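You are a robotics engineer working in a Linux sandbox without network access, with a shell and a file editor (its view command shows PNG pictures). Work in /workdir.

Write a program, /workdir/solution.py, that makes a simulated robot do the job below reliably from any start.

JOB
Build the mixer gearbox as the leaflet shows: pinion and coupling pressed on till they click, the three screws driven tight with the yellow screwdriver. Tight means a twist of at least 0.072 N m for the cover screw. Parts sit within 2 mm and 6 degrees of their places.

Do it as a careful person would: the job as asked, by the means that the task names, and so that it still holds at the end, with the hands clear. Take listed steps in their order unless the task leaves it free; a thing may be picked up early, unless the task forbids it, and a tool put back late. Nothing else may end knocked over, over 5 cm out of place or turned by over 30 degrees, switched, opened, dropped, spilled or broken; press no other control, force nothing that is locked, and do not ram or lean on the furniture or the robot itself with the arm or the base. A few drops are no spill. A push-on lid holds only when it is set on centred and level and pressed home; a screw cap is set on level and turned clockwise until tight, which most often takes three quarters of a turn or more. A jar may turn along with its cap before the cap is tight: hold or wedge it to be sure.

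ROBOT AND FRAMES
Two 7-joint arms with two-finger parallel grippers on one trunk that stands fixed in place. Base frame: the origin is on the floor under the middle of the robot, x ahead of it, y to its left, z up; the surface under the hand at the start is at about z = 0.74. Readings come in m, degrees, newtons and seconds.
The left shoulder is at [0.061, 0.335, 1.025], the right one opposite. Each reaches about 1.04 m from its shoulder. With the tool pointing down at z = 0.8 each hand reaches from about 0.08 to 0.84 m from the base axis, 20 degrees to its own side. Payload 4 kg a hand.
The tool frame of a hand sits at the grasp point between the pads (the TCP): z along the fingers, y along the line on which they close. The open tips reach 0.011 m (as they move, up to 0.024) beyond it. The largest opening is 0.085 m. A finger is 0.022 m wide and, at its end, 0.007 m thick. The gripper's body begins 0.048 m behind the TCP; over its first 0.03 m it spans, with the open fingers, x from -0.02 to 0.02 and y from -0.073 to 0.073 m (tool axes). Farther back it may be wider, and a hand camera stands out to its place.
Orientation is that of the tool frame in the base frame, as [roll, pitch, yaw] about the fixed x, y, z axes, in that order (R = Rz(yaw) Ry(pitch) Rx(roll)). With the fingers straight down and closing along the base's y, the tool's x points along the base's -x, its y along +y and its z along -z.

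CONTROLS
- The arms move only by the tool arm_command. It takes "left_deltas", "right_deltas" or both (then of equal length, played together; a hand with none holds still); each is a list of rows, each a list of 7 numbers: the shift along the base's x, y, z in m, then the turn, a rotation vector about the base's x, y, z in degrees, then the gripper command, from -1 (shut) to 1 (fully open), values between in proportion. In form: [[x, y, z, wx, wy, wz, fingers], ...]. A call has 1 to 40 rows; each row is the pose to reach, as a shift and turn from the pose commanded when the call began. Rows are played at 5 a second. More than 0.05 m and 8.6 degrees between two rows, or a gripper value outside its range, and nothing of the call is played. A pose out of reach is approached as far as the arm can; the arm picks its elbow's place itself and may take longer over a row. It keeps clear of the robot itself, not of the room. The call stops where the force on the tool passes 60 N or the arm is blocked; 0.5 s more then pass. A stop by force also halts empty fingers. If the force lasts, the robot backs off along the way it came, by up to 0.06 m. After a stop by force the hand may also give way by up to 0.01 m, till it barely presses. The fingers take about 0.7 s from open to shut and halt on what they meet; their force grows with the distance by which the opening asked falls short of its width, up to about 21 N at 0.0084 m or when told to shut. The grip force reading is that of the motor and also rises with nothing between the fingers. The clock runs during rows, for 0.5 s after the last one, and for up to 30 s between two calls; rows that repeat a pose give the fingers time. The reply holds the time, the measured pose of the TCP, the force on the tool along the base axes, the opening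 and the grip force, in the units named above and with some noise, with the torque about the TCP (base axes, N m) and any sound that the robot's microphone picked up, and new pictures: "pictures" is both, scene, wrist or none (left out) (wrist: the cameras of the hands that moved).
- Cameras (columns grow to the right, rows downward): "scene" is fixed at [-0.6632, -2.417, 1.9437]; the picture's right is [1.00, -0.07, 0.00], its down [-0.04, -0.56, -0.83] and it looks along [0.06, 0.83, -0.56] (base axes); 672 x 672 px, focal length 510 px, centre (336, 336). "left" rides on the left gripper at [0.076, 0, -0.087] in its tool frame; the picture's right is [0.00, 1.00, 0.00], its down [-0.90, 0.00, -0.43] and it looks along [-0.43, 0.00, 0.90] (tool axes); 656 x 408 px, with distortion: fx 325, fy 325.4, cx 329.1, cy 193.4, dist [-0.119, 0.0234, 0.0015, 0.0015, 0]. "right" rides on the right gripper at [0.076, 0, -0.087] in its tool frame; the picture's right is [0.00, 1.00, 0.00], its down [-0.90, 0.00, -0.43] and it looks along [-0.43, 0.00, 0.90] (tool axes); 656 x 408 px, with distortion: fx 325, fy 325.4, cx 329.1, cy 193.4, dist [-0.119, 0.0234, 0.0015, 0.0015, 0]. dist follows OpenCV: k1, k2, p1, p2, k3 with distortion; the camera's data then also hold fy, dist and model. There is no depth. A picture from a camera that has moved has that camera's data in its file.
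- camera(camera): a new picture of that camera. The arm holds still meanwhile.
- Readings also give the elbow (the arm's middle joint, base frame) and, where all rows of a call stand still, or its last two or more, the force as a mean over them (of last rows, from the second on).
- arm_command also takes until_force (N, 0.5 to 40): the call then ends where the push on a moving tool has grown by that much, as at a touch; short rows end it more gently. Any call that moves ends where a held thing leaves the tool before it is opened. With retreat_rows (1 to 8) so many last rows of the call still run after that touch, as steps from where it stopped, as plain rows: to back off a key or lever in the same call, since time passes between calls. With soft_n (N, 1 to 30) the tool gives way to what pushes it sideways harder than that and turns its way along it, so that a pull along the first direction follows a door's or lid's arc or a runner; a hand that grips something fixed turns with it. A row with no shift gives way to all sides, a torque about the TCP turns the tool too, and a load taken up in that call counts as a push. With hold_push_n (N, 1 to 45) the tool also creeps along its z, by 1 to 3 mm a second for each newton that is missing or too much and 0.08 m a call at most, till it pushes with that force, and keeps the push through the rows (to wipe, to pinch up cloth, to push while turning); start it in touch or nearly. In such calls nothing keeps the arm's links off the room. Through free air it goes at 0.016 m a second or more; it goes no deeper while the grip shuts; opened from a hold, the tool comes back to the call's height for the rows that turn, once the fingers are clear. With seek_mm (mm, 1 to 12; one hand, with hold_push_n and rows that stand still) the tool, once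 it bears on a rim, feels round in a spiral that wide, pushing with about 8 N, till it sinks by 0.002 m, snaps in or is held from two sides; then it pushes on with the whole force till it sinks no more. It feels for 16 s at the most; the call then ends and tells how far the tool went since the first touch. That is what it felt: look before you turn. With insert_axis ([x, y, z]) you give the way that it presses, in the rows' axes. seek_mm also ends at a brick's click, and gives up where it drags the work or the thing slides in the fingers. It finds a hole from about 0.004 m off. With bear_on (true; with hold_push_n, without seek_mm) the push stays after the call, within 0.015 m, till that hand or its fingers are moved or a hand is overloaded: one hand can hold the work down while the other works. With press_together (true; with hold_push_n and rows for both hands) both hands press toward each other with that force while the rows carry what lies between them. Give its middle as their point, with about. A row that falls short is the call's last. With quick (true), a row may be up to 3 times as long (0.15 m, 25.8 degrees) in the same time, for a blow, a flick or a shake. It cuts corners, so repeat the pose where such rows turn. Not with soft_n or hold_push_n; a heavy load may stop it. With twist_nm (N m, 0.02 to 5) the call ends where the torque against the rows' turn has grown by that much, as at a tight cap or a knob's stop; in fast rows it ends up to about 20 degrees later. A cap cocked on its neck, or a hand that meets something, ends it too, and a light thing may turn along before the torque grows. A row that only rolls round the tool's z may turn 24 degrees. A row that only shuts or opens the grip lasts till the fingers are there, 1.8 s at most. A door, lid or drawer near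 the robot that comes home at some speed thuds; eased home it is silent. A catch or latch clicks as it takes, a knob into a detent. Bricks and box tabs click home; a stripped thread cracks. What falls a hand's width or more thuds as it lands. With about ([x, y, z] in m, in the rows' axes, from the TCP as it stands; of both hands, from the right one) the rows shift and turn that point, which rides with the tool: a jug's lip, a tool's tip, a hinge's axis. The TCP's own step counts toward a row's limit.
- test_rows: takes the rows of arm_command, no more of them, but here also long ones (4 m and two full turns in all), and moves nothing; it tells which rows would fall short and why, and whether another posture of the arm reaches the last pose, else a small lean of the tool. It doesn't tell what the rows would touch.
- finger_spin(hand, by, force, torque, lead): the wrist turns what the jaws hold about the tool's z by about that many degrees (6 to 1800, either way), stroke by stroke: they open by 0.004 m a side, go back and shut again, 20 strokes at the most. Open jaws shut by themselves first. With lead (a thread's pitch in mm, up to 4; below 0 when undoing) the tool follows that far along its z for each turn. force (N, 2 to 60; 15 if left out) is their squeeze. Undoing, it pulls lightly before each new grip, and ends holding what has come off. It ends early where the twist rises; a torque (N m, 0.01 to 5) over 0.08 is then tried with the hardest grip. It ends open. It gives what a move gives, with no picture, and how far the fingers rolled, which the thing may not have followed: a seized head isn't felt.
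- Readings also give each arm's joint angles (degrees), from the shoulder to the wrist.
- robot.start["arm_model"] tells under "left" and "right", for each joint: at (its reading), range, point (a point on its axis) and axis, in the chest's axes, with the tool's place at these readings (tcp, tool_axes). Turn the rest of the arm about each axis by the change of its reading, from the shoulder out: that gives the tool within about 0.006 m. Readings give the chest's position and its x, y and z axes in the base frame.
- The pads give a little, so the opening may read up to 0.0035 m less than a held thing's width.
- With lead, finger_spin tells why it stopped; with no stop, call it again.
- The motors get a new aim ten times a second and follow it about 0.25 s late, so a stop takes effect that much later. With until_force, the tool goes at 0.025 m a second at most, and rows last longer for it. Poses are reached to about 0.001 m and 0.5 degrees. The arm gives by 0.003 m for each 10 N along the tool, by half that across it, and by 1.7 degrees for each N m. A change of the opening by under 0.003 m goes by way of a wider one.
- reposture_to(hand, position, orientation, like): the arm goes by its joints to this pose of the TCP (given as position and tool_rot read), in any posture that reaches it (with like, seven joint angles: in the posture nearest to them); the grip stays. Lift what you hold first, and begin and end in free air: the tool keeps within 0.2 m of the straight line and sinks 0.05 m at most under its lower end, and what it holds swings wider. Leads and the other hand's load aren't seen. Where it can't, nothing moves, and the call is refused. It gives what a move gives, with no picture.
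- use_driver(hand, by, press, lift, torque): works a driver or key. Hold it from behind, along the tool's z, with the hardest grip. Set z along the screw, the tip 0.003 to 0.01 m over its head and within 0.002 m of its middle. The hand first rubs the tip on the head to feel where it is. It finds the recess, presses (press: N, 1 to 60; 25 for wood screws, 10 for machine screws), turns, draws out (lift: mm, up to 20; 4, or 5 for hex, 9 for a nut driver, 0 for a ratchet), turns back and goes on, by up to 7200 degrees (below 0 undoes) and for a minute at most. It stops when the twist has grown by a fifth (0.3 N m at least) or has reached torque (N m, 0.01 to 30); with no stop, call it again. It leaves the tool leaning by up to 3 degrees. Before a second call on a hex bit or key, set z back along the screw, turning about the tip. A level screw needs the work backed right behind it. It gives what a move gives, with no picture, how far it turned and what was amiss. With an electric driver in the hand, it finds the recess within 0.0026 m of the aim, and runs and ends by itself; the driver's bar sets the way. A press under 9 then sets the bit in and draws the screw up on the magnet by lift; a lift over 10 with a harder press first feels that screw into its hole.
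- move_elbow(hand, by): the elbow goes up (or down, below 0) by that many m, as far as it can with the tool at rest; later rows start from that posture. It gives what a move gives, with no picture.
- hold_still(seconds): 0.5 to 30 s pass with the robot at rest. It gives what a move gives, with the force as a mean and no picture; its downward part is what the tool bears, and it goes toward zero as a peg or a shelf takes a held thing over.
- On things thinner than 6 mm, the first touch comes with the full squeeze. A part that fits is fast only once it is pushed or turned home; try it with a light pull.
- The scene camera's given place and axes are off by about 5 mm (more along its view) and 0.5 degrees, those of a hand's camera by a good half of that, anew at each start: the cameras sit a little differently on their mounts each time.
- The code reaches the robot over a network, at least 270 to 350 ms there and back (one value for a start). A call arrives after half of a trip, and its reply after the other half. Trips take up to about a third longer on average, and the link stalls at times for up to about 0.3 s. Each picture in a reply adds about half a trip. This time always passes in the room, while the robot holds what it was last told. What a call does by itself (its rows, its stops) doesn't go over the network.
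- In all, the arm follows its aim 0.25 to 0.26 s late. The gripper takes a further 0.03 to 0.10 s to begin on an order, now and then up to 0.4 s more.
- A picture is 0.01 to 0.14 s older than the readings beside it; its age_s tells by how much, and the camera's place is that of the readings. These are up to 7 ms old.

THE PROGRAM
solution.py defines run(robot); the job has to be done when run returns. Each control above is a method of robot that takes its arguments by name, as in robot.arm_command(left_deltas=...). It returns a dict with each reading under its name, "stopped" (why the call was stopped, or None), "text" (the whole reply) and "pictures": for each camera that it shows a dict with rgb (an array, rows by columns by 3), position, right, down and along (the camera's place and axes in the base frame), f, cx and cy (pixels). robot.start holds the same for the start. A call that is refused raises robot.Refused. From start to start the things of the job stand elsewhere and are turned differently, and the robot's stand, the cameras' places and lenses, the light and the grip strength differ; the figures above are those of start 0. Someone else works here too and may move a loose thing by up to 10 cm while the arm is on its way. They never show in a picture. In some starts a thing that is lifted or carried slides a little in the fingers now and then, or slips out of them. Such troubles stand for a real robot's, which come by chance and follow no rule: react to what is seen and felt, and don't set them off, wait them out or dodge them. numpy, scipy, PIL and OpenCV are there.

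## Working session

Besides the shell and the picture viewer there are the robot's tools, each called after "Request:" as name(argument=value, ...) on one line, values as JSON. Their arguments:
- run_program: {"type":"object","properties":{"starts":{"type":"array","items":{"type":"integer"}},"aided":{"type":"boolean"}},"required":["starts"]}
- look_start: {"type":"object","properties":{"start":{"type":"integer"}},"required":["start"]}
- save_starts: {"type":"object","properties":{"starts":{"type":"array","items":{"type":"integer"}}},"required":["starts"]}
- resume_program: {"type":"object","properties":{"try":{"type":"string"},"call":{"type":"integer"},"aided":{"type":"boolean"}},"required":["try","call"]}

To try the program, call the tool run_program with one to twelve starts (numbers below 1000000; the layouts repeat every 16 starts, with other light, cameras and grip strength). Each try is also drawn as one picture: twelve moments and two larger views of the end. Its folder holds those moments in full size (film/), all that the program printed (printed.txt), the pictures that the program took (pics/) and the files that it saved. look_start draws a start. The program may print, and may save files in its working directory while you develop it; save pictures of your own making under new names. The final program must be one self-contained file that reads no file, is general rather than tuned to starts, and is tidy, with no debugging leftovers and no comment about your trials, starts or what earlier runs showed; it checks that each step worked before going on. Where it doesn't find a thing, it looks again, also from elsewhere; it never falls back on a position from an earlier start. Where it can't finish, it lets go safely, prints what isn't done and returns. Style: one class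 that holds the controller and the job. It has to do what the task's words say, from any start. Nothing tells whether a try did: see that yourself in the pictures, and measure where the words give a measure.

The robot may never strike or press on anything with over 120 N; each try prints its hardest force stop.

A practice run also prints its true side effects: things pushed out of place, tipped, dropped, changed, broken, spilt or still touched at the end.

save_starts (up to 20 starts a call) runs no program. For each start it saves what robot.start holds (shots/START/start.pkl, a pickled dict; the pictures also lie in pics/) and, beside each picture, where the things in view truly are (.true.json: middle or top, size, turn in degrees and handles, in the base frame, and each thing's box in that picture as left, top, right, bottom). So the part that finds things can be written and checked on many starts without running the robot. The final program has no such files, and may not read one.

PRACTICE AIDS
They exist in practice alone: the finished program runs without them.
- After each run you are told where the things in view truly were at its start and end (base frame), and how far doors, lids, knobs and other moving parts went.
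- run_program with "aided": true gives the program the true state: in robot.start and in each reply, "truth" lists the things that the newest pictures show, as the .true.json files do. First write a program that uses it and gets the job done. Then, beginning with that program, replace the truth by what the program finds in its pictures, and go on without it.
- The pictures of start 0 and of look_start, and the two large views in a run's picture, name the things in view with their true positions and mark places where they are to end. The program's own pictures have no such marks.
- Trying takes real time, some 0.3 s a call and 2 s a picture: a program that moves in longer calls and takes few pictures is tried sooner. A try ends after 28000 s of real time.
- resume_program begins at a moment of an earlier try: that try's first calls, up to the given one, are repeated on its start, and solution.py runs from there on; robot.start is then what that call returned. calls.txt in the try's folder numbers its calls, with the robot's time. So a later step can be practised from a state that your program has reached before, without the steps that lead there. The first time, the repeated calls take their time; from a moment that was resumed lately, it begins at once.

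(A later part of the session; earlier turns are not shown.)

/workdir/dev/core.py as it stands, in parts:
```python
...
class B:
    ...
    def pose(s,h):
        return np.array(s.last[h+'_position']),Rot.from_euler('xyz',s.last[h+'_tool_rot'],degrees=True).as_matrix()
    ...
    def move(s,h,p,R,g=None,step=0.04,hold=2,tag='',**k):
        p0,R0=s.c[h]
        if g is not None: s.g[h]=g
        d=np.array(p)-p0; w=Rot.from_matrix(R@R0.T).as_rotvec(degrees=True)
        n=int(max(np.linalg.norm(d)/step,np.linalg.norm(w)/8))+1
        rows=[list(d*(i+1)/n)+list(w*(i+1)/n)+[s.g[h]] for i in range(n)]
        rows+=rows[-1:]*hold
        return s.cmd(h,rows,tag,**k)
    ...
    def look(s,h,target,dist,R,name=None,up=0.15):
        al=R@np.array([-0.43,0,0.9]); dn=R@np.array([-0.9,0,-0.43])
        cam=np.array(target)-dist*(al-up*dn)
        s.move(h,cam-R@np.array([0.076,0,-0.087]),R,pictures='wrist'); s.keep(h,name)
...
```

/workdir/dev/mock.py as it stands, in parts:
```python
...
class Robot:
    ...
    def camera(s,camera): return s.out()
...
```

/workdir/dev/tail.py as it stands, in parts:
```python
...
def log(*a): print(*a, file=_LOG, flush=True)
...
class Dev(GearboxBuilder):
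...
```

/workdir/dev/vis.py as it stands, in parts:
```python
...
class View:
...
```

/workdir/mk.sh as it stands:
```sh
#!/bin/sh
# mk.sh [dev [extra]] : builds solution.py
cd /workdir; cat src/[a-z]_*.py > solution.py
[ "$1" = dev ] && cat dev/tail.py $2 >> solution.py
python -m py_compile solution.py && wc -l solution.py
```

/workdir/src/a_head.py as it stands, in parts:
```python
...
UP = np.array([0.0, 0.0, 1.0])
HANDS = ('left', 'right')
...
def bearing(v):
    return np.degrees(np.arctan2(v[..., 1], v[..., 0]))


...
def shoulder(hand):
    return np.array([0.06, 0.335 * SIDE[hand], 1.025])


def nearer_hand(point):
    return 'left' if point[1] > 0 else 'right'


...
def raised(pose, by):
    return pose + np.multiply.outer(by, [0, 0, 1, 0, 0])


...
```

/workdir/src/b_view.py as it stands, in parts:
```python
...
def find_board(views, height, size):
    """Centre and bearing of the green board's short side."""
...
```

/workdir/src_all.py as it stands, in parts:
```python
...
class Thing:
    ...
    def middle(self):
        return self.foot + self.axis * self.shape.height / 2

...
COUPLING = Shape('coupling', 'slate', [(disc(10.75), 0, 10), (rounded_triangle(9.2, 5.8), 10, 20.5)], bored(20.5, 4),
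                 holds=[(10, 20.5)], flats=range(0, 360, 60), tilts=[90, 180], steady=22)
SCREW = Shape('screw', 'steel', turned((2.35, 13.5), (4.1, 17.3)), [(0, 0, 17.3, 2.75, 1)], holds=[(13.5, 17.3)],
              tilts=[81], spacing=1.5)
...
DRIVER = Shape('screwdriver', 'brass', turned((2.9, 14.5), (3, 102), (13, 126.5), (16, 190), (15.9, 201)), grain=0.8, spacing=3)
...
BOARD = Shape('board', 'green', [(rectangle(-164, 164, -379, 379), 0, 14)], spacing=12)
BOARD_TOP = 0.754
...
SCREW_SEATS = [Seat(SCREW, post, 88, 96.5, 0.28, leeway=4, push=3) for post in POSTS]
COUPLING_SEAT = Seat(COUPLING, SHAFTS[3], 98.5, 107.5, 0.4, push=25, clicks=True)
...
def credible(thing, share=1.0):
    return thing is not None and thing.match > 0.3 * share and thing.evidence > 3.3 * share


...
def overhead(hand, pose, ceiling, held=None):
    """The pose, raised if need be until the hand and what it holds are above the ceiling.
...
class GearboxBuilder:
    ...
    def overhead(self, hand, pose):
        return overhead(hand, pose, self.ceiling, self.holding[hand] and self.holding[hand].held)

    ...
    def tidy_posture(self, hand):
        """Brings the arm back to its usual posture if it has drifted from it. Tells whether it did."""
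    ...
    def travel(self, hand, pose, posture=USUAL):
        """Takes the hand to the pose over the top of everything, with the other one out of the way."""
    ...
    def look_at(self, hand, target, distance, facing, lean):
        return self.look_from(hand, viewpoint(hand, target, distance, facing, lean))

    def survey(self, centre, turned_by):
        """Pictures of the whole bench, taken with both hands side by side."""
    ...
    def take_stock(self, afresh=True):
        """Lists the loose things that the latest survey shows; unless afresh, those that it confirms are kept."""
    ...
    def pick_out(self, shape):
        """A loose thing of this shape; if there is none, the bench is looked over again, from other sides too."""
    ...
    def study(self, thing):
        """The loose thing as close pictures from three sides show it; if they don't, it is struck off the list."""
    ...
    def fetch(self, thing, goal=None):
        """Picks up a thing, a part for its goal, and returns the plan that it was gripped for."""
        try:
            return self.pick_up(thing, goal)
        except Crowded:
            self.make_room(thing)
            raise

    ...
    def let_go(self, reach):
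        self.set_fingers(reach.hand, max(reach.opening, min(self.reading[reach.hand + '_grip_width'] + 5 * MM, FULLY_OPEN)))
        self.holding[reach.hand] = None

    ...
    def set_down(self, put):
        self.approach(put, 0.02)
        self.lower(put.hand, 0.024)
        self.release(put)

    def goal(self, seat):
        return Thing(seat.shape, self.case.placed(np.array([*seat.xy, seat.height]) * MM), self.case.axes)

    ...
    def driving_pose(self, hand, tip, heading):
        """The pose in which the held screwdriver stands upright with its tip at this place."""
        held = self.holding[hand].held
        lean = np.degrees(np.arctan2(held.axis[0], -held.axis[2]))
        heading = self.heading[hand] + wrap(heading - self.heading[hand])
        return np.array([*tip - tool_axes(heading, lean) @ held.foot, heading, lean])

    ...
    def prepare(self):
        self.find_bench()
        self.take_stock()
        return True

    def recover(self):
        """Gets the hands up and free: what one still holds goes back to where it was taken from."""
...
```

View /workdir/runs/030_start1008/film.png

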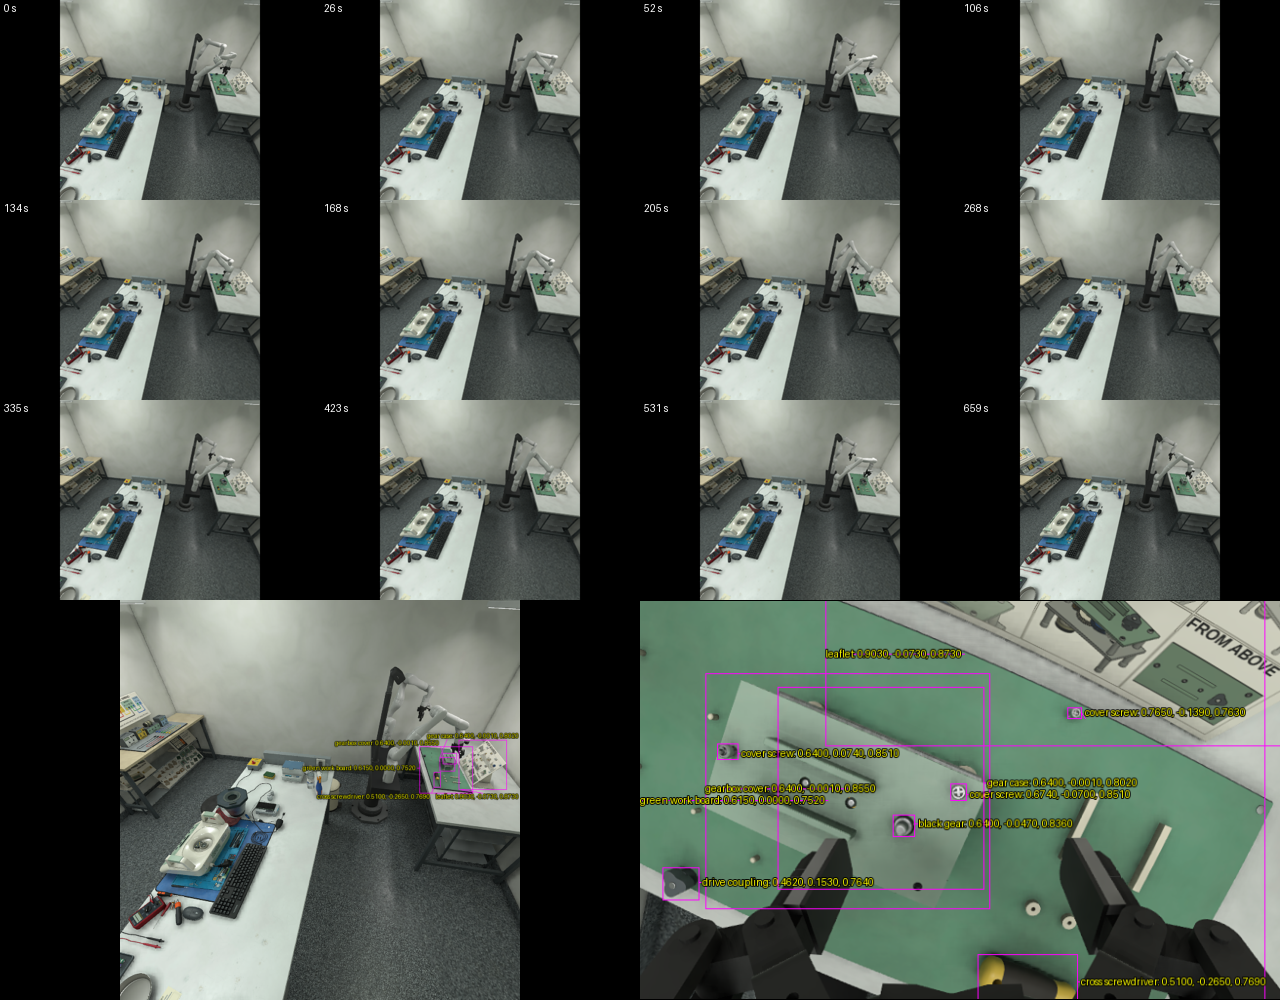

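View /workdir/runs/030_start1012/film.png

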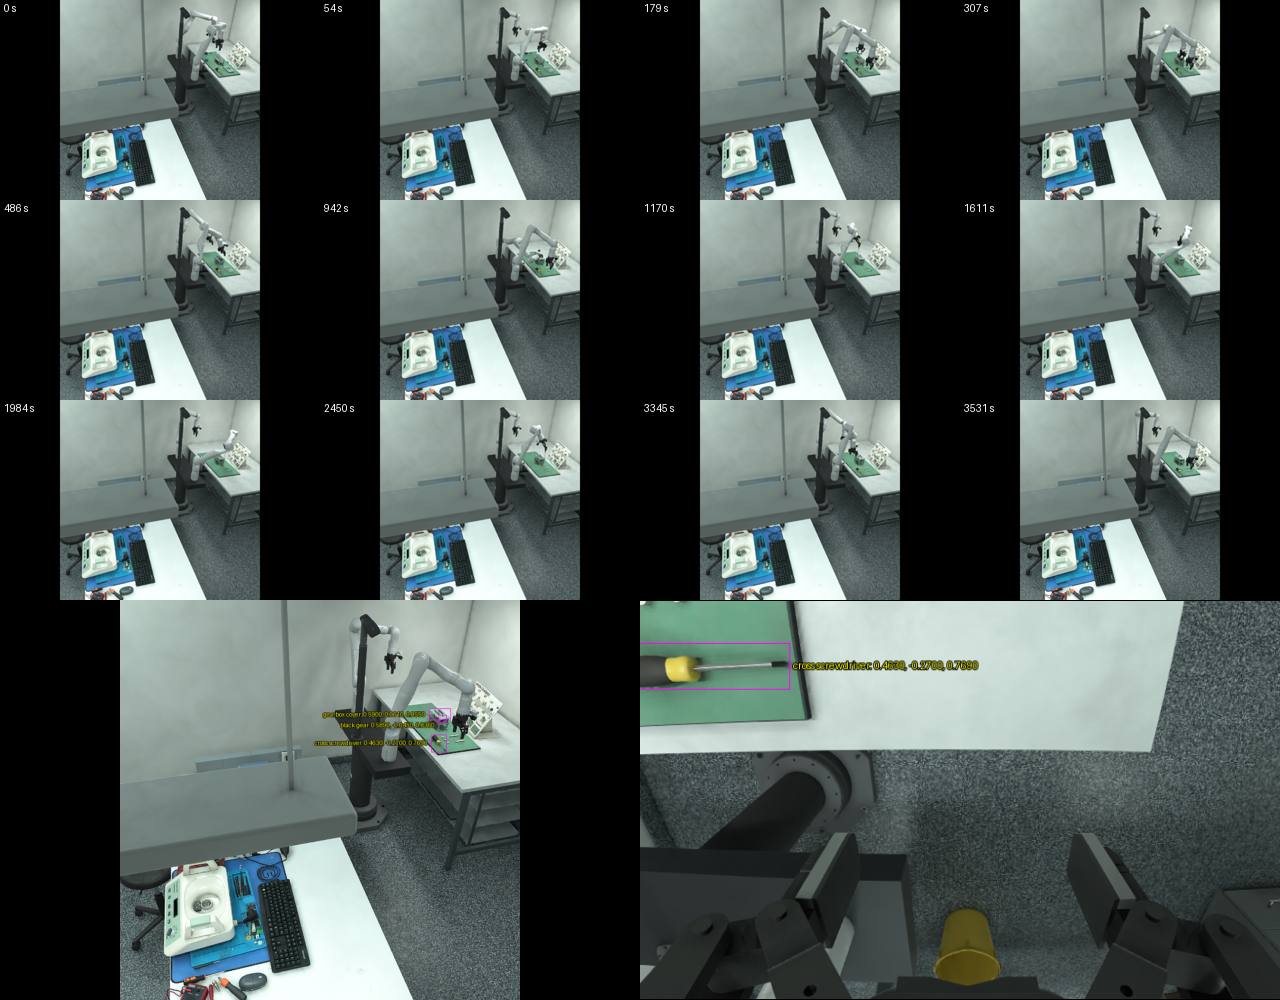

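View /workdir/runs/030_start1016/film.png

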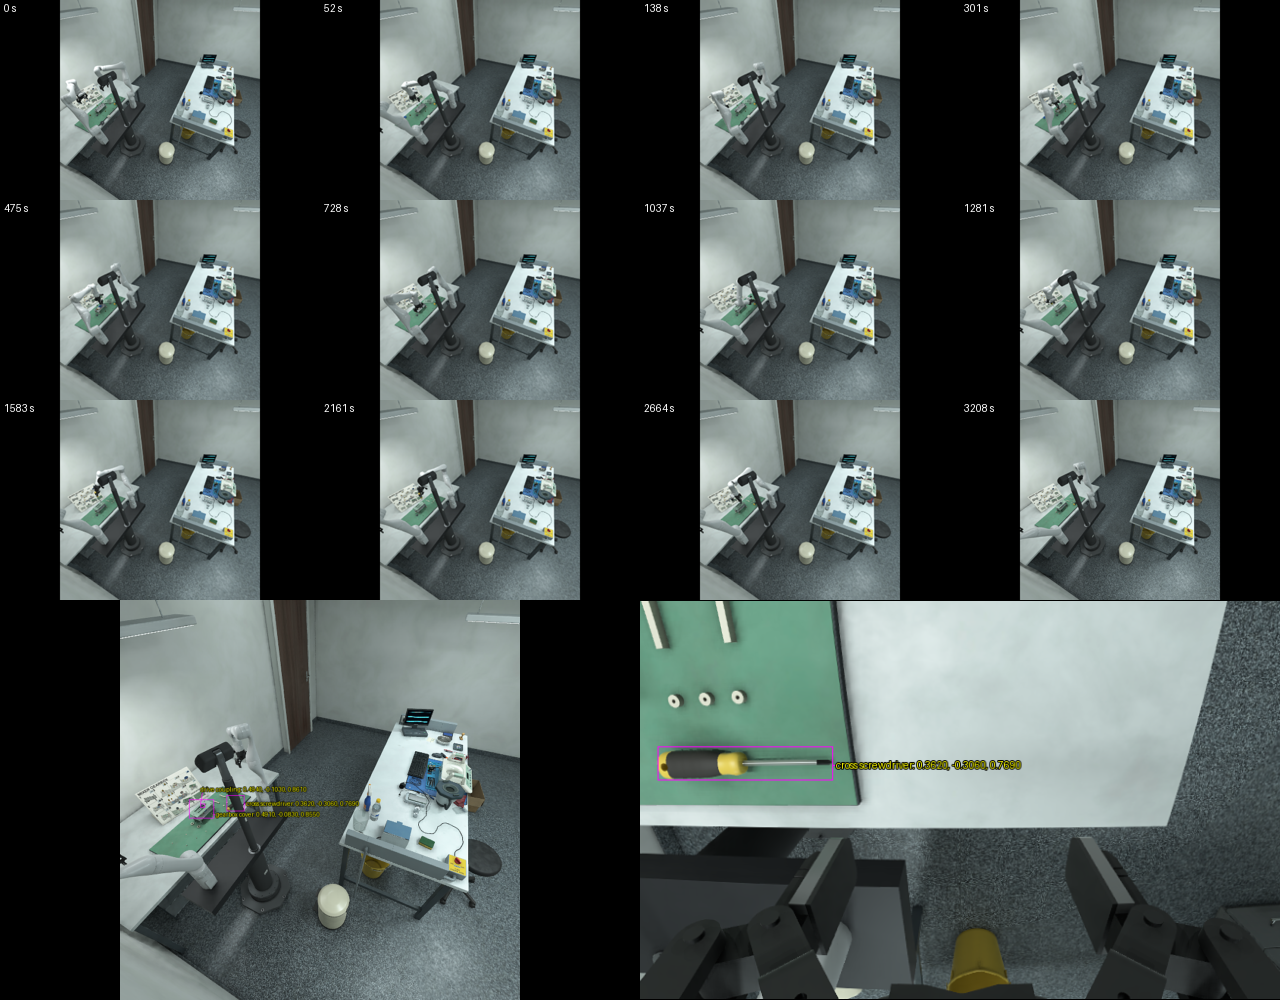

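```bash
cd /workdir; grep -n 'fit_case' src/*.py; cat > dev/probe.py <<'E'

def run(robot):
    job = Dev(robot); seen = {}
    def note():
        for q in job.reading.get('truth', []):
            k = (q['name'], tuple(np.round(q['centre'], 2)))
            if k not in seen: seen[k] = q; print(job.n, q['name'], np.round(q['centre'], 4).tolist(), 'tilt', q.get('tilt'), 'yaw', q.get('yaw'))
    print(robot.start['text'][:1500]); note()
    for c in ('scene', 'left', 'right'): job.call('camera', camera=c); note()
    if min(job.reading[h + '_grip_width'] for h in HANDS) < 0.04 and job.reading['time'] > 2000: return
    views = [View(job.robot.camera(camera='scene')['pictures']['scene'], np.zeros(6))]
    centre = (find_board(views, BOARD_TOP, 2 * BOARD.corners.max(0)) or (np.array([0.55, 0, BOARD_TOP]), 0))[0]
    _c = job.call
    def call(*a, **k): _c(*a, **k); note()
    job.call = call
    job.recover(); job.survey(centre, 0)
    for q in list(seen.values()):
        if q['name'] in ('cover screw', 'drive coupling') and (q['centre'][2] < .84 or q['tilt'] > 5):
            job.look_at(nearer_hand(q['centre']), np.array(q['centre']), .17, 180, 20)
E
./mk.sh dev dev/probe.py; awk '$1>=330 && $1<=375 {printf "%s:%s%s ", $1,$2,($4=="camera"?"C":"")}' runs/030_start1015/calls.txt; echo; awk '$1>=1090 && $1<=1240 {printf "%s:%s%s ", $1,$2,($4=="camera"?"C":$4=="arm_command"?"":"R")}' runs/030_start1016/calls.txt; echo;  awk '$1>=1100 {printf "%s:%s%s ", $1,$2,($4=="camera"?"C":$4=="arm_command"?"":"R")}' runs/030_start1012/calls.txt; echo;  awk '$1>=1110 && $1<1165 {printf "%s:%s%s ", $1,$2,($4=="camera"?"C":$4=="arm_command"?"":"R")}' runs/030_start1014/calls.txt
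```

```text
src/e_find.py:265:def fit_case(case, views, search, mounts=()):
src/g_job.py:276:            self.case = fit_case(guess, views, 0.025, list(self.mounts.values()))
2186 solution.py
330:905.8 331:907.0C 332:913.5 333:915.9 334:917.0C 335:921.2 336:923.9 337:926.4 338:928.9 339:931.5 340:933.9 341:937.8 342:940.0 343:942.5 344:944.7 345:950.5 346:952.7 347:953.9C 348:959.4 349:961.6 350:962.7C 351:968.4 352:970.6 353:971.7C 354:978.2 355:982.4 356:990.1 357:994.5 358:1015.5 359:1020.0 360:1022.5 361:1023.6C 362:1029.4 363:1032.0 364:1033.1C 365:1039.0 366:1041.5 367:1042.6C 368:1049.3 369:1053.8 370:1058.1 371:1062.4 372:1086.7 373:1091.7 374:1094.1 375:1095.2C 
1090:2517.8 1091:2519.2 1092:2520.6 1093:2522.1 1094:2525.3 1095:2529.8 1096:2531.2 1097:2531.5C 1098:2533.2 1099:2536.7 1100:2541.1 1101:2542.8 1102:2547.4R 1103:2549.0 1104:2550.9 1105:2553.7 1106:2555.2 1107:2557.0 1108:2558.9 1109:2560.6 1110:2576.3R 1111:2579.4 1112:2582.4 1113:2585.2 1114:2588.3 1115:2606.4 1116:2610.5 1117:2612.1 1118:2612.5C 1119:2617.0 1120:2618.7 1121:2620.5 1122:2622.4 1123:2624.2 1124:2625.8 1125:2628.5 1126:2629.9 1127:2631.4 1128:2632.8 1129:2634.2 1130:2651.9 1131:2653.3 1132:2654.8 1133:2656.2 1134:2657.5 1135:2658.9 1136:2660.8 1137:2662.2 1138:2663.7 1139:2665.1 1140:2671.0 1141:2672.4 1142:2672.7C 1143:2677.2 1144:2678.6 1145:2679.0C 1146:2683.4 1147:2684.8 1148:2685.2C 1149:2696.9 1150:2698.4 1151:2698.7C 1152:2703.1 1153:2704.8 1154:2706.7 1155:2708.3 1156:2710.1 1157:2711.6 1158:2713.0 1159:2714.4 1160:2715.8 1161:2717.3 1162:2718.7 1163:2720.2 1164:2721.6 1165:2723.0 1166:2740.8 1167:2742.3 1168:2743.8 1169:2746.0 1170:2747.4 1171:2748.9 1172:2750.3 1173:2768.1 1174:2769.6 1175:2771.0 1176:2772.4 1177:2774.7 1178:2776.2 1179:2777.6 1180:2779.1 1181:2780.5 1182:2798.4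 1183:2799.8 1184:2801.2 1185:2802.7 1186:2804.3 1187:2805.8 1188:2807.6 1189:2809.0 1190:2810.4 1191:2811.9 1192:2817.8 1193:2819.2 1194:2819.5C 1195:2824.0 1196:2825.4 1197:2825.7C 1198:2830.2 1199:2831.6 1200:2831.9C 1201:2841.7 1202:2844.8 1203:2847.6 1204:2850.7 1205:2858.1 1206:2863.2 1207:2864.8 1208:2865.2C 1209:2868.6 1210:2870.2 1211:2870.5C 1212:2874.0 1213:2875.5 1214:2875.8C 1215:2878.7 1216:2880.1 1217:2880.4C 1218:2884.5 1219:2886.0 1220:2886.3C 1221:2889.7 1222:2891.1 1223:2891.5C 1224:2895.9 1225:2897.3 1226:2897.7C 1227:2900.5 1228:2902.0 1229:2902.3C 1230:2905.5 1231:2907.2 1232:2907.5C 1233:2910.9 1234:2912.4 1235:2912.7C 1236:2932.6 1237:2934.0 1238:2934.3C 1239:2938.8 1240:2940.2 
1100:3217.5 1101:3218.7C 1102:3222.0 1103:3226.1 1104:3231.5 1105:3234.0 1106:3240.2R 1107:3242.7 1108:3245.6 1109:3249.4 1110:3251.7 1111:3254.5 1112:3257.4 1113:3260.1 1114:3273.7R 1115:3277.6 1116:3282.2 1117:3286.7 1118:3291.3 1119:3308.3 1120:3314.2 1121:3316.7 1122:3317.9C 1123:3323.9 1124:3326.4 1125:3327.7C 1126:3333.5 1127:3336.0 1128:3337.1C 1129:3344.0 1130:3348.3 1131:3352.7 1132:3357.0 1133:3371.1 1134:3376.6 1135:3379.1 1136:3380.3C 1137:3386.2 1138:3388.7 1139:3389.8C 1140:3395.8 1141:3398.4 1142:3399.6C 1143:3406.7 1144:3411.5 1145:3415.9 1146:3420.3 1147:3432.8 1148:3437.5 1149:3441.8 1150:3446.2 1151:3460.3 1152:3465.0 1153:3467.5 1154:3468.7C 1155:3474.4 1156:3476.8 1157:3478.0C 1158:3483.9 1159:3486.4 1160:3487.6C 1161:3495.4 1162:3499.7 1163:3504.1 1164:3508.4 1165:3518.6 1166:3520.9 1167:3525.7 1168:3530.6 
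1110:2660.6 1111:2662.3 1112:2667.5R 1113:2669.2 1114:2671.0 1115:2674.0 1116:2675.5 1117:2677.3 1118:2679.2 1119:2681.0 1120:2693.7R 1121:2697.4 1122:2700.6 1123:2703.8 1124:2706.9 1125:2722.4 1126:2728.0 1127:2729.7 1128:2730.0C 1129:2733.8 1130:2735.5 1131:2735.9C 1132:2739.4 1133:2740.9 1134:2741.2C 1135:2744.1 1136:2745.7 1137:2746.0C 1138:2750.6 1139:2752.1 1140:2752.4C 1141:2756.9 1142:2758.5 1143:2758.8C 1144:2761.7 1145:2763.2 1146:2763.6C 1147:2766.9 1148:2768.6 1149:2769.0C 1150:2772.6 1151:2774.3 1152:2774.7C 1153:2801.2 1154:2804.3 1155:2807.5 1156:2810.6 1157:2824.7 1158:2827.8 1159:2831.0 1160:2834.2 1161:2855.0 1162:2858.1 1163:2859.8 1164:2860.2C 
```

Request:
resume_program(try="030_start1016", call=1101, aided=true)

```text
start 1016: the program ran to its end; ended at 2493 s after 3 calls; force stops 0; side effects: gear board is still touched; gear driver is still touched; picture: runs/031_start1016/film.png
truly, at the start (base frame, m): white gear middle [0.282, 0.004, 0.756], turned -164.0 degrees; blue gear middle [0.59, 0.177, 0.767], turned -63.0 degrees; black gear middle [0.275, 0.14, 0.765], turned 19.0 degrees; long bush middle [0.618, -0.084, 0.763], turned -145.0 degrees; short bush middle [0.399, -0.047, 0.759], turned -179.0 degrees; ball bearing middle [0.45, -0.21, 0.759], turned 92.0 degrees; gearbox cover middle [0.512, -0.238, 0.772], turned 32.0 degrees; brass pinion middle [0.552, 0.114, 0.763], turned 70.0 degrees; cover screw middle [0.32, -0.137, 0.763], turned -167.0 degrees; cover screw middle [0.584, -0.12, 0.763], turned -169.0 degrees; cover screw middle [0.302, -0.061, 0.763], turned -112.0 degrees; drive coupling middle [0.454, 0.068, 0.764], turned -79.0 degrees; gear case middle [0.49, -0.05, 0.802], turned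 -90.0 degrees; green work board middle [0.465, -0.05, 0.752], turned -90.0 degrees; cross screwdriver middle [0.36, -0.315, 0.769], turned -90.0 degrees; leaflet middle [0.795, -0.095, 0.873], turned -101.0 degrees
truly, at the end (base frame, m): white gear middle [0.348, 0.016, 0.819], turned -126.0 degrees; blue gear middle [0.343, -0.016, 0.823], turned -118.0 degrees; black gear middle [0.338, -0.051, 0.836], turned -96.0 degrees; ball bearing middle [0.338, -0.051, 0.841], turned 114.0 degrees; gearbox cover middle [0.433, 0.007, 0.762], turned -105.0 degrees; cover screw middle [0.369, -0.079, 0.851], turned 52.0 degrees; cover screw middle [0.301, -0.069, 0.851], turned -118.0 degrees; drive coupling middle [0.329, 0.115, 0.764], turned -87.0 degrees; cross screwdriver middle [0.375, -0.165, 0.878], turned 27.0 degrees; gear case middle [0.345, -0.006, 0.802], turned -98.0 degrees; green work board middle [0.321, -0.002, 0.752], turned -98.0 degrees
time: 2491.2
left_position: [0.3953, 0.5483, 0.9993]
left_tool_rot: [-179.8, -0.5, 0.4]
left_force: [-0.7, -0.1, 0.7]
left_mean force: [-0.02, 0.26, 0.12]
left_ft_torque: [-0.02, 0.0, 0.0]
left_grip_width: 0.0852
left_gripper_force: 0.0
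left_joint angles: [-60.5, 18.5, -36.1, 97.2, 11.7, 67.5, 21.0]
left_elbow: [0.1172, 0.4452, 1.4251]
right_position: [0.3438, -0.1804, 0.8849]
right_tool_rot: [171.4, 23.8, 26.9]
right_force: [0.0, 0.0, -1.2]
right_mean force: [0.08, -0.09, 0.1]
right_ft_torque: [-0.01, 0.04, 0.01]
right_grip_width: 0.0306
right_gripper_force: 44.3
right_joint angles: [-7.7, 60.6, -79.6, 100.9, -133.7, -95.4, 123.1]
right_elbow: [0.4183, -0.391, 1.2363]
right joints allow a turn about the tool's z of: [340.0, -70.0]
chest position: [-0.0001, -0.0, 1.0248]
chest axes: [[1.0, 0.0, 0.0], [0.0, 1.0, 0.0], [0.0, 0.0, 1.0]]
0 white gear [0.348, 0.016, 0.819] tilt 0 yaw -126.0
0 blue gear [0.343, -0.016, 0.823] tilt 0 yaw -118.0
0 black gear [0.338, -0.051, 0.836] tilt 0 yaw -96.0
0 long bush [0.348, 0.016, 0.837] tilt 0 yaw -156.0
0 short bush [0.343, -0.016, 0.841] tilt 0 yaw -178.0
0 ball bearing [0.338, -0.051, 0.841] tilt 0 yaw 114.0
0 gearbox cover [0.433, 0.007, 0.762] tilt 0 yaw -105.0
0 brass pinion [0.353, 0.046, 0.819] tilt 0 yaw 62.0
0 cover screw [0.369, -0.079, 0.851] tilt 0 yaw 52.0
0 cover screw [0.478, -0.157, 0.743] tilt 80 yaw -173.0
0 cover screw [0.301, -0.069, 0.851] tilt 0 yaw -118.0
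0 drive coupling [0.329, 0.115, 0.764] tilt 0 yaw -87.0
0 cross screwdriver [0.375, -0.165, 0.879] tilt 13 yaw 27.0
0 gear case [0.345, -0.006, 0.802] tilt 0 yaw -98.0
0 green work board [0.321, -0.002, 0.752] tilt 0 yaw -98.0
```

```bash
cd /workdir; cat > dev/x5.py <<'E'

def _tr(s, *names):
    log('TRUTH', [(q['name'], q['centre'], q['tilt']) for q in s.truth if q['name'] in names])
def _build(s):
    s.prepare(); x, y = np.round(s.case.foot[:2], 2)
    try:
        if abs(x - .59) < .01:
            shape, seat = (COUPLING, COUPLING_SEAT) if abs(y) < .02 else (SCREW, SCREW_SEATS[0])
            t = min((t for t in s.loose if t.shape is shape and credible(t)), key=lambda t: t.middle[0])
            f = s.study(t) or t
            p = s.fetch(f, s.goal(seat))
            if shape is SCREW:
                s.move(p.take.hand, raised(p.take.pose, .03)); s.let_go(p.take); s.recover()
                s.views = s.survey(s.bench.board.foot + BOARD.height * UP, 0); s.take_stock(False)
                s.study(min((t for t in s.loose if t.shape is shape), key=lambda t: t.middle[0])); _tr(s, 'cover screw')
            else: s.set_down(p.put)
        else:
            plan = s.fetch(s.pick_out(DRIVER)); hand = plan.take.hand; log('grip', s.reading[hand + '_gripper_force'])
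            s.move(hand, s.overhead(hand, np.array([*s.pose(hand)[:4], -20])))
            screw = s.goal(SCREW_SEATS[2]); heading = bearing(screw.foot - shoulder(hand)) + s.STROKE / 2
            s.travel(hand, s.driving_pose(hand, screw.foot + 0.035 * UP, heading), s.DRIVING_POSTURE); s.look(hand); _tr(s, 'gear case', 'cross screwdriver')
            s.set_down(plan.put); s.tidy_posture(hand); s.look_at(hand, s.case.foot + [-.08, -.15, 0], .35, 180, 20); _tr(s, 'gear case', 'cross screwdriver', 'drive coupling')
    except Trouble as e:
        log('trouble', e); s.look('right'); _tr(s, 'cross screwdriver', 'drive coupling')
Dev.build = _build
E
./mk.sh dev dev/x5.py
```

```text
2192 solution.py
```

Request:
run_program(starts=[1012,1014,1015,1016], aided=true)

```text
start 1012: the program ran to its end; ended at 167 s after 52 calls; force stops 0; side effects: none; picture: runs/032_start1012/film.png
truly, at the start (base frame, m): white gear middle [0.713, 0.274, 0.763], turned -152.0 degrees; blue gear middle [0.431, 0.102, 0.767], turned -127.0 degrees; black gear middle [0.522, 0.316, 0.78], turned 36.0 degrees; long bush middle [0.598, -0.113, 0.763], turned 37.0 degrees; short bush middle [0.405, -0.194, 0.759], turned 102.0 degrees; ball bearing middle [0.725, -0.026, 0.759], turned -150.0 degrees; gearbox cover middle [0.625, -0.23, 0.772], turned -90.0 degrees; brass pinion middle [0.605, 0.319, 0.763], turned 179.0 degrees; cover screw middle [0.504, -0.146, 0.763], turned 178.0 degrees; cover screw middle [0.39, -0.082, 0.743], turned -84.0 degrees; cover screw middle [0.714, -0.152, 0.763], turned 91.0 degrees; drive coupling middle [0.365, 0.048, 0.75], turned -104.0 degrees; gear case middle [0.59, 0.0, 0.802], turned -90.0 degrees; cross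 screwdriver middle [0.46, -0.265, 0.769], turned -90.0 degrees; green work board middle [0.565, 0.0, 0.752], turned -90.0 degrees
truly, at the end (base frame, m): white gear middle [0.713, 0.274, 0.763], turned -152.0 degrees; blue gear middle [0.431, 0.102, 0.767], turned -127.0 degrees; black gear middle [0.522, 0.316, 0.78], turned 36.0 degrees; long bush middle [0.598, -0.113, 0.763], turned 37.0 degrees; short bush middle [0.405, -0.194, 0.759], turned 102.0 degrees; ball bearing middle [0.725, -0.026, 0.759], turned -150.0 degrees; gearbox cover middle [0.625, -0.23, 0.772], turned -90.0 degrees; brass pinion middle [0.605, 0.319, 0.763], turned 179.0 degrees; cover screw middle [0.39, -0.082, 0.743], turned -84.0 degrees; drive coupling middle [0.638, 0.139, 0.764], turned -49.0 degrees; gear case middle [0.59, 0.0, 0.802], turned -90.0 degrees; green work board middle [0.565, 0.0, 0.752], turned -90.0 degrees; leaflet middle [0.882, -0.042, 0.873], turned -97.0 degrees; cross screwdriver middle [0.46, -0.265, 0.769], turned -90.0 degrees

start 1014: the program ran to its end; ended at 177 s after 56 calls; force stops 0; side effects: none; picture: runs/032_start1014/film.png
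truly, at the start (base frame, m): white gear middle [0.561, 0.143, 0.763], turned -111.0 degrees; blue gear middle [0.736, 0.042, 0.767], turned 178.0 degrees; black gear middle [0.79, -0.119, 0.78], turned -168.0 degrees; long bush middle [0.489, 0.094, 0.746], turned 90.0 degrees; short bush middle [0.815, 0.023, 0.759], turned 70.0 degrees; ball bearing middle [0.519, 0.002, 0.759], turned 5.0 degrees; gearbox cover middle [0.753, -0.379, 0.771], turned 13.0 degrees; brass pinion middle [0.586, -0.053, 0.763], turned 71.0 degrees; cover screw middle [0.496, -0.145, 0.749], turned 26.0 degrees; cover screw middle [0.539, -0.102, 0.763], turned 33.0 degrees; cover screw middle [0.701, -0.216, 0.763], turned -162.0 degrees; drive coupling middle [0.504, -0.304, 0.764], turned 158.0 degrees; cross screwdriver middle [0.56, -0.365, 0.769], turned -90.0 degrees; gear case middle [0.69, -0.1, 0.802], turned -90.0 degrees; green work board middle [0.665, -0.1, 0.752], turned -90.0 degrees
truly, at the end (base frame, m): white gear middle [0.561, 0.143, 0.763], turned -111.0 degrees; blue gear middle [0.736, 0.042, 0.767], turned 178.0 degrees; black gear middle [0.79, -0.119, 0.78], turned -168.0 degrees; long bush middle [0.489, 0.094, 0.746], turned 90.0 degrees; short bush middle [0.815, 0.023, 0.759], turned 70.0 degrees; ball bearing middle [0.519, 0.002, 0.759], turned 5.0 degrees; gearbox cover middle [0.753, -0.379, 0.771], turned 13.0 degrees; brass pinion middle [0.586, -0.053, 0.763], turned 71.0 degrees; cover screw middle [0.496, -0.145, 0.749], turned 26.0 degrees; cover screw middle [0.539, -0.102, 0.763], turned 33.0 degrees; cover screw middle [0.701, -0.216, 0.763], turned -162.0 degrees; drive coupling middle [0.504, -0.304, 0.764], turned 158.0 degrees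; cross screwdriver middle [0.561, -0.364, 0.769], turned -91.0 degrees; gear case middle [0.69, -0.1, 0.802], turned -90.0 degrees; green work board middle [0.665, -0.1, 0.752], turned -90.0 degrees; leaflet middle [0.985, -0.075, 0.873], turned -89.0 degrees

start 1015: the program ran to its end; ended at 153 s after 51 calls; force stops 0; side effects: none; picture: runs/032_start1015/film.png
truly, at the start (base frame, m): white gear middle [0.463, 0.122, 0.763], turned -162.0 degrees; blue gear middle [0.383, 0.261, 0.754], turned 110.0 degrees; black gear middle [0.703, 0.271, 0.78], turned 65.0 degrees; long bush middle [0.691, -0.077, 0.763], turned 162.0 degrees; short bush middle [0.575, 0.299, 0.759], turned 154.0 degrees; ball bearing middle [0.408, -0.004, 0.759], turned -112.0 degrees; gearbox cover middle [0.625, -0.13, 0.772], turned -90.0 degrees; brass pinion middle [0.506, 0.213, 0.763], turned 38.0 degrees; cover screw middle [0.54, -0.013, 0.763], turned -168.0 degrees; cover screw middle [0.376, 0.034, 0.749], turned 110.0 degrees; cover screw middle [0.498, -0.16, 0.763], turned -105.0 degrees; drive coupling middle [0.7, -0.028, 0.764], turned 0.0 degrees; cross screwdriver middle [0.46, -0.165, 0.769], turned -90.0 degrees; gear case middle [0.59, 0.1, 0.802], turned -90.0 degrees; green work board middle [0.565, 0.1, 0.752], turned -90.0 degrees
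truly, at the end (base frame, m): white gear middle [0.463, 0.122, 0.763], turned -162.0 degrees; blue gear middle [0.383, 0.261, 0.754], turned 110.0 degrees; black gear middle [0.703, 0.271, 0.78], turned 65.0 degrees; long bush middle [0.691, -0.077, 0.763], turned 162.0 degrees; short bush middle [0.575, 0.299, 0.759], turned 154.0 degrees; ball bearing middle [0.408, -0.004, 0.759], turned -112.0 degrees; gearbox cover middle [0.625, -0.13, 0.772], turned -90.0 degrees; brass pinion middle [0.506, 0.213, 0.763], turned 38.0 degrees; cover screw middle [0.54, -0.013, 0.763], turned -168.0 degrees; drive coupling middle [0.7, -0.028, 0.764], turned 0.0 degrees; gear case middle [0.59, 0.1, 0.802], turned -90.0 degrees; green work board middle [0.565, 0.1, 0.752], turned -90.0 degrees; cross screwdriver middle [0.46, -0.165, 0.769], turned -90.0 degrees; leaflet middle [0.902, 0.153, 0.873], turned -82.0 degrees
CRASHED

start 1016: the program ran to its end; ended at 162 s after 54 calls; force stops 0; side effects: none; picture: runs/032_start1016/film.png
truly, at the start (base frame, m): white gear middle [0.282, 0.004, 0.756], turned -164.0 degrees; blue gear middle [0.59, 0.177, 0.767], turned -63.0 degrees; black gear middle [0.275, 0.14, 0.765], turned 19.0 degrees; long bush middle [0.618, -0.084, 0.763], turned -145.0 degrees; short bush middle [0.399, -0.047, 0.759], turned -179.0 degrees; ball bearing middle [0.45, -0.21, 0.759], turned 92.0 degrees; gearbox cover middle [0.512, -0.238, 0.772], turned 32.0 degrees; brass pinion middle [0.552, 0.114, 0.763], turned 70.0 degrees; cover screw middle [0.32, -0.137, 0.763], turned -167.0 degrees; cover screw middle [0.584, -0.12, 0.763], turned -169.0 degrees; cover screw middle [0.302, -0.061, 0.763], turned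 -112.0 degrees; drive coupling middle [0.454, 0.068, 0.764], turned -79.0 degrees; gear case middle [0.49, -0.05, 0.802], turned -90.0 degrees; green work board middle [0.465, -0.05, 0.752], turned -90.0 degrees; cross screwdriver middle [0.36, -0.315, 0.769], turned -90.0 degrees; leaflet middle [0.795, -0.095, 0.873], turned -101.0 degrees
truly, at the end (base frame, m): white gear middle [0.282, 0.004, 0.756], turned -164.0 degrees; blue gear middle [0.59, 0.177, 0.767], turned -63.0 degrees; black gear middle [0.275, 0.14, 0.765], turned 19.0 degrees; long bush middle [0.618, -0.084, 0.763], turned -145.0 degrees; short bush middle [0.399, -0.047, 0.759], turned -179.0 degrees; ball bearing middle [0.45, -0.21, 0.759], turned 92.0 degrees; gearbox cover middle [0.512, -0.238, 0.772], turned 32.0 degrees; cover screw middle [0.32, -0.137, 0.763], turned -167.0 degrees; cover screw middle [0.584, -0.12, 0.763], turned -169.0 degrees; cover screw middle [0.302, -0.061, 0.763], turned -112.0 degrees; drive coupling middle [0.454, 0.068, 0.764], turned -79.0 degrees; gear case middle [0.49, -0.05, 0.802], turned -90.0 degrees; cross screwdriver middle [0.359, -0.314, 0.769], turned -91.0 degrees; green work board middle [0.465, -0.05, 0.752], turned -90.0 degrees; leaflet middle [0.795, -0.095, 0.873], turned -101.0 degrees
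```

```bash
cd /workdir; for s in 1012 1014 1015 1016; do echo == $s; cut -c1-330 runs/032_start$s/log.txt; done
```

```text
== 1012
case [590.1   1.1 754.1] err [0.1 1.1 0.1] tilt 0/0 27
stock cover(34,-230)31 river(-130,-266)t86_14  gear(-158,101)16  gear(122,273)12  gear(-67,315)17 aring(134,-26)18 inion(15,318)5  bush(8,-113)10  bush(-184,-194)9 pling(-224,50)t89_7 screw(-85,-146)7 screw(-199,-82)t80_5 screw(123,-152)5
   studied v19 coupling at [-224.6   50.    -3. ] was e7.2 t89: m0.22 e4.3 err [1.2 4.4 1.7] tilt 175/90 REJECTED
   seen v20 coupling m0.53 e8.6 err [-0.   3.1  1.1] tilt 89/90
   grasp l29/-20 w 28.1/27.5 open 42 held [-14.4   0.2  23.7] plan [-14.2   0.2  24.2] q [  0  35 -76 122  66  57  82]
     #46 t152 reposture_to l {} [ 519.9  269.4 1029.3] F [-0.3, 1.5, 0.6] T [0.05, 0.01, 0.01] w28.1 q [-12  25 -31  81  13  78 -19]  []
     #49 t161 arm_command l {'until_force': 1.5} [641.8 155.4 778.6] F [0.5, -0.5, 1.4] T [-0.04, -0.01, 0.01] w28.1 q [-22  95 -68  37  10  88 108] stopped in row 9 (left hand): the force on the tool changed by as much as was asked; the commanded p []
   set down l87/65 [641.4 155.7 778. ]
END t166 rt181
== 1014
     #2 t11 reposture_to r {} [ 520.  -270.6 1029.6] F [-1.0, 0.2, -0.3] T [0.0, 0.0, -0.03] w85.1 q [-12  25 -30  81  12  77 -18]  []
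case [690.2 -99.4 754. ] err [0.2 0.6 0. ] tilt 0/0 25
stock cover(63,-279)t9_32 river(-130,-266)t86_14  gear(45,141)19  gear(-129,242)17  gear(99,-19)16 aring(-171,101)24 inion(-104,46)9  bush(-201,193)t92_6  bush(124,122)10 pling(-184,-205)11 screw(-150,-2)7 screw(11,-116)6 screw(-194,-44)5
     #27 t99 arm_command r {} [ 686.7  -94.  1001.6] F [0.7, 0.2, 1.3] T [0.01, 0.04, -0.01] w67.1 q [ 18  67 -24   1  18 113 110]  ['right hand out of reach, approached as far as the arm can: row 2 (row 2: joint 4 at its end (1 is at the shoulder); short by 0.009 m and 0.0 degrees)']
     #28 t112 reposture_to r {} [ 560.  -300.6  966.7] F [-0.2, -0.1, -0.5] T [0.02, 0.01, 0.02] w67.1 q [  28   48   -2   74 -133  -94   46]  []
   seen v17 screwdriver m0.45 e10.0 err [ 0.2 -2.5 -3.3] tilt 86/0
   grasp r85/56(0, True) w 33.8/33.0 open 47 held [ 76.9   0.  147.5] plan [ 76.8   0.  147.9] q [  28   53   -2   77 -133  -89   42]
grip 21.7
     #40 t136 reposture_to r {} [ 653.1 -175.6 1110.4] F [0.2, 0.3, -0.6] T [0.01, 0.03, 0.01] w33.8 q [ -27   56  -96   59 -130  -84   25]  []
TRUTH [('cross screwdriver', [0.653, -0.171, 0.979], 86), ('gear case', [0.69, -0.1, 0.802], 0)]
     #45 t147 reposture_to r {} [ 560.5 -302.1  970.1] F [-0.8, 0.6, 0.0] T [0.05, 0.03, 0.04] w33.2 q [  29   48   -1   74 -133  -94   47]  []
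     #48 t153 arm_command r {'until_force': 1.5} [ 560.9 -301.3  777.6] F [-0.1, -0.2, 0.7] T [-0.03, 0.03, -0.03] w33.2 q [  29   66   -1   76 -132  -80   32] stopped in row 9 (right hand): the force on the tool changed by as much as was asked; the commanded  []
   set down r85/56(0, True) [ 560.6 -302.1  777.5]
     #53 t172 reposture_to r {} [ 520.  -270.4 1030.4] F [-0.7, -1.5, -0.7] T [-0.02, -0.01, 0.03] w46.9 q [-12  25 -30  81  12  77 -18]  []
TRUTH [('drive coupling', [0.504, -0.304, 0.764], 0), ('cross screwdriver', [0.561, -0.364, 0.769], 0), ('gear case', [0.69, -0.1, 0.802], 0)]
END t176 rt188
== 1015
case [590.8  99.8 754.6] err [ 0.8 -0.2  0.6] tilt 0/0 25
stock cover(35,-230)30 river(-130,-267)t86_13  gear(-206,161)t12_13  gear(-126,21)15  gear(113,171)18 aring(-181,-104)19 inion(-83,113)8  bush(101,-177)9  bush(-14,199)8 pling(108,-127)13 screw(-49,-113)6 screw(-91,-259)6 screw(-213,-65)6 screw(73,-317)t82_3
   studied v19 screw at [-213.7  -65.8   -5.4] was e5.9 t0: m0.50 e8.6 err [ 0.2 -0.2  0.2] tilt 0/0 
   seen v20 screw m0.45 e4.1 err [ 0.4 -0.1  0.2] tilt 0/0
   grasp l243/0 w 9.2/8.2 open 22 held [-0.4  0.  35.6] plan [-0.   0.  34.7] q [ 21  28 -31 100  17  57 -79]
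Traceback (most recent call last):
  File "solution.py", line 2155, in run
    try: job.build()
         ~~~~~~~~~^^
  File "solution.py", line 2181, in _build
    s.views = s.survey(s.bench.board.foot + BOARD.height * UP, 0); s.take_stock(False)
                                                                   ~~~~~~~~~~~~^^^^^^^
  File "solution.py", line 2119, in f
    if after: after(self, r, *a)
              ~~~~~^^^^^^^^^^^^^
TypeError: <lambda>() takes 2 positional arguments but 3 were given

END t152 rt182
== 1016
case [490.2 -49.1 754. ] err [0.2 0.9 0. ] tilt 0/0 26
stock cover(22,-188)34 river(-130,-265)t86_15  gear(100,226)13  gear(-208,54)t20_12  gear(-214,189)t51_11 aring(-39,-159)22 inion(62,163)6  bush(128,-34)8  bush(-90,3)8 pling(-35,119)13 screw(94,-70)6 screw(-169,-87)6 screw(-187,-10)4 screw(7,-267)t88_2
     #26 t99 reposture_to r {} [ 359.9 -249.6  967. ] F [-1.4, -0.8, 0.0] T [0.02, -0.01, 0.0] w67.2 q [  29   39  -29  102 -139 -101   14]  []
   seen v17 screwdriver m0.45 e10.0 err [-0.3 -2.4 -3.4] tilt 86/0
   grasp r74/56(20, True) w 33.9/33.0 open 47 held [ 76.6   0.  148. ] plan [ 76.8   0.  147.9] q [  29   45  -28  105 -137  -94    8]
grip 44.0
     #38 t124 reposture_to r {} [ 455.2 -126.5 1110. ] F [0.2, 0.2, -1.0] T [0.0, -0.03, -0.01] w33.9 q [ -40   52 -112   92 -137  -76   14]  []
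TRUTH [('cross screwdriver', [0.455, -0.122, 0.981], 87), ('gear case', [0.49, -0.05, 0.802], 0)]
     #43 t133 reposture_to r {} [ 359.9 -252.2  970.7] F [-0.8, 0.3, -0.2] T [0.04, -0.01, 0.02] w33.1 q [  27   39  -33  102 -138 -102   13]  []
     #46 t139 arm_command r {'until_force': 1.5} [ 359.8 -251.1  777.8] F [0.2, 0.3, 0.5] T [-0.08, 0.0, -0.03] w33.1 q [  31   62  -26  104 -130  -84   -3] stopped in row 9 (right hand): the force on the tool changed by as much as was asked; the commanded  []
   set down r74/56(20, True) [ 359.9 -252.1  777.5]
     #51 t157 reposture_to r {} [ 519.4 -270.2 1029.8] F [-0.1, 0.7, 0.5] T [-0.02, -0.01, 0.02] w47.3 q [-12  25 -29  81  12  77 -18]  []
TRUTH [('drive coupling', [0.454, 0.068, 0.764], 0), ('gear case', [0.49, -0.05, 0.802], 0), ('cross screwdriver', [0.359, -0.314, 0.769], 0)]
END t161 rt181
```

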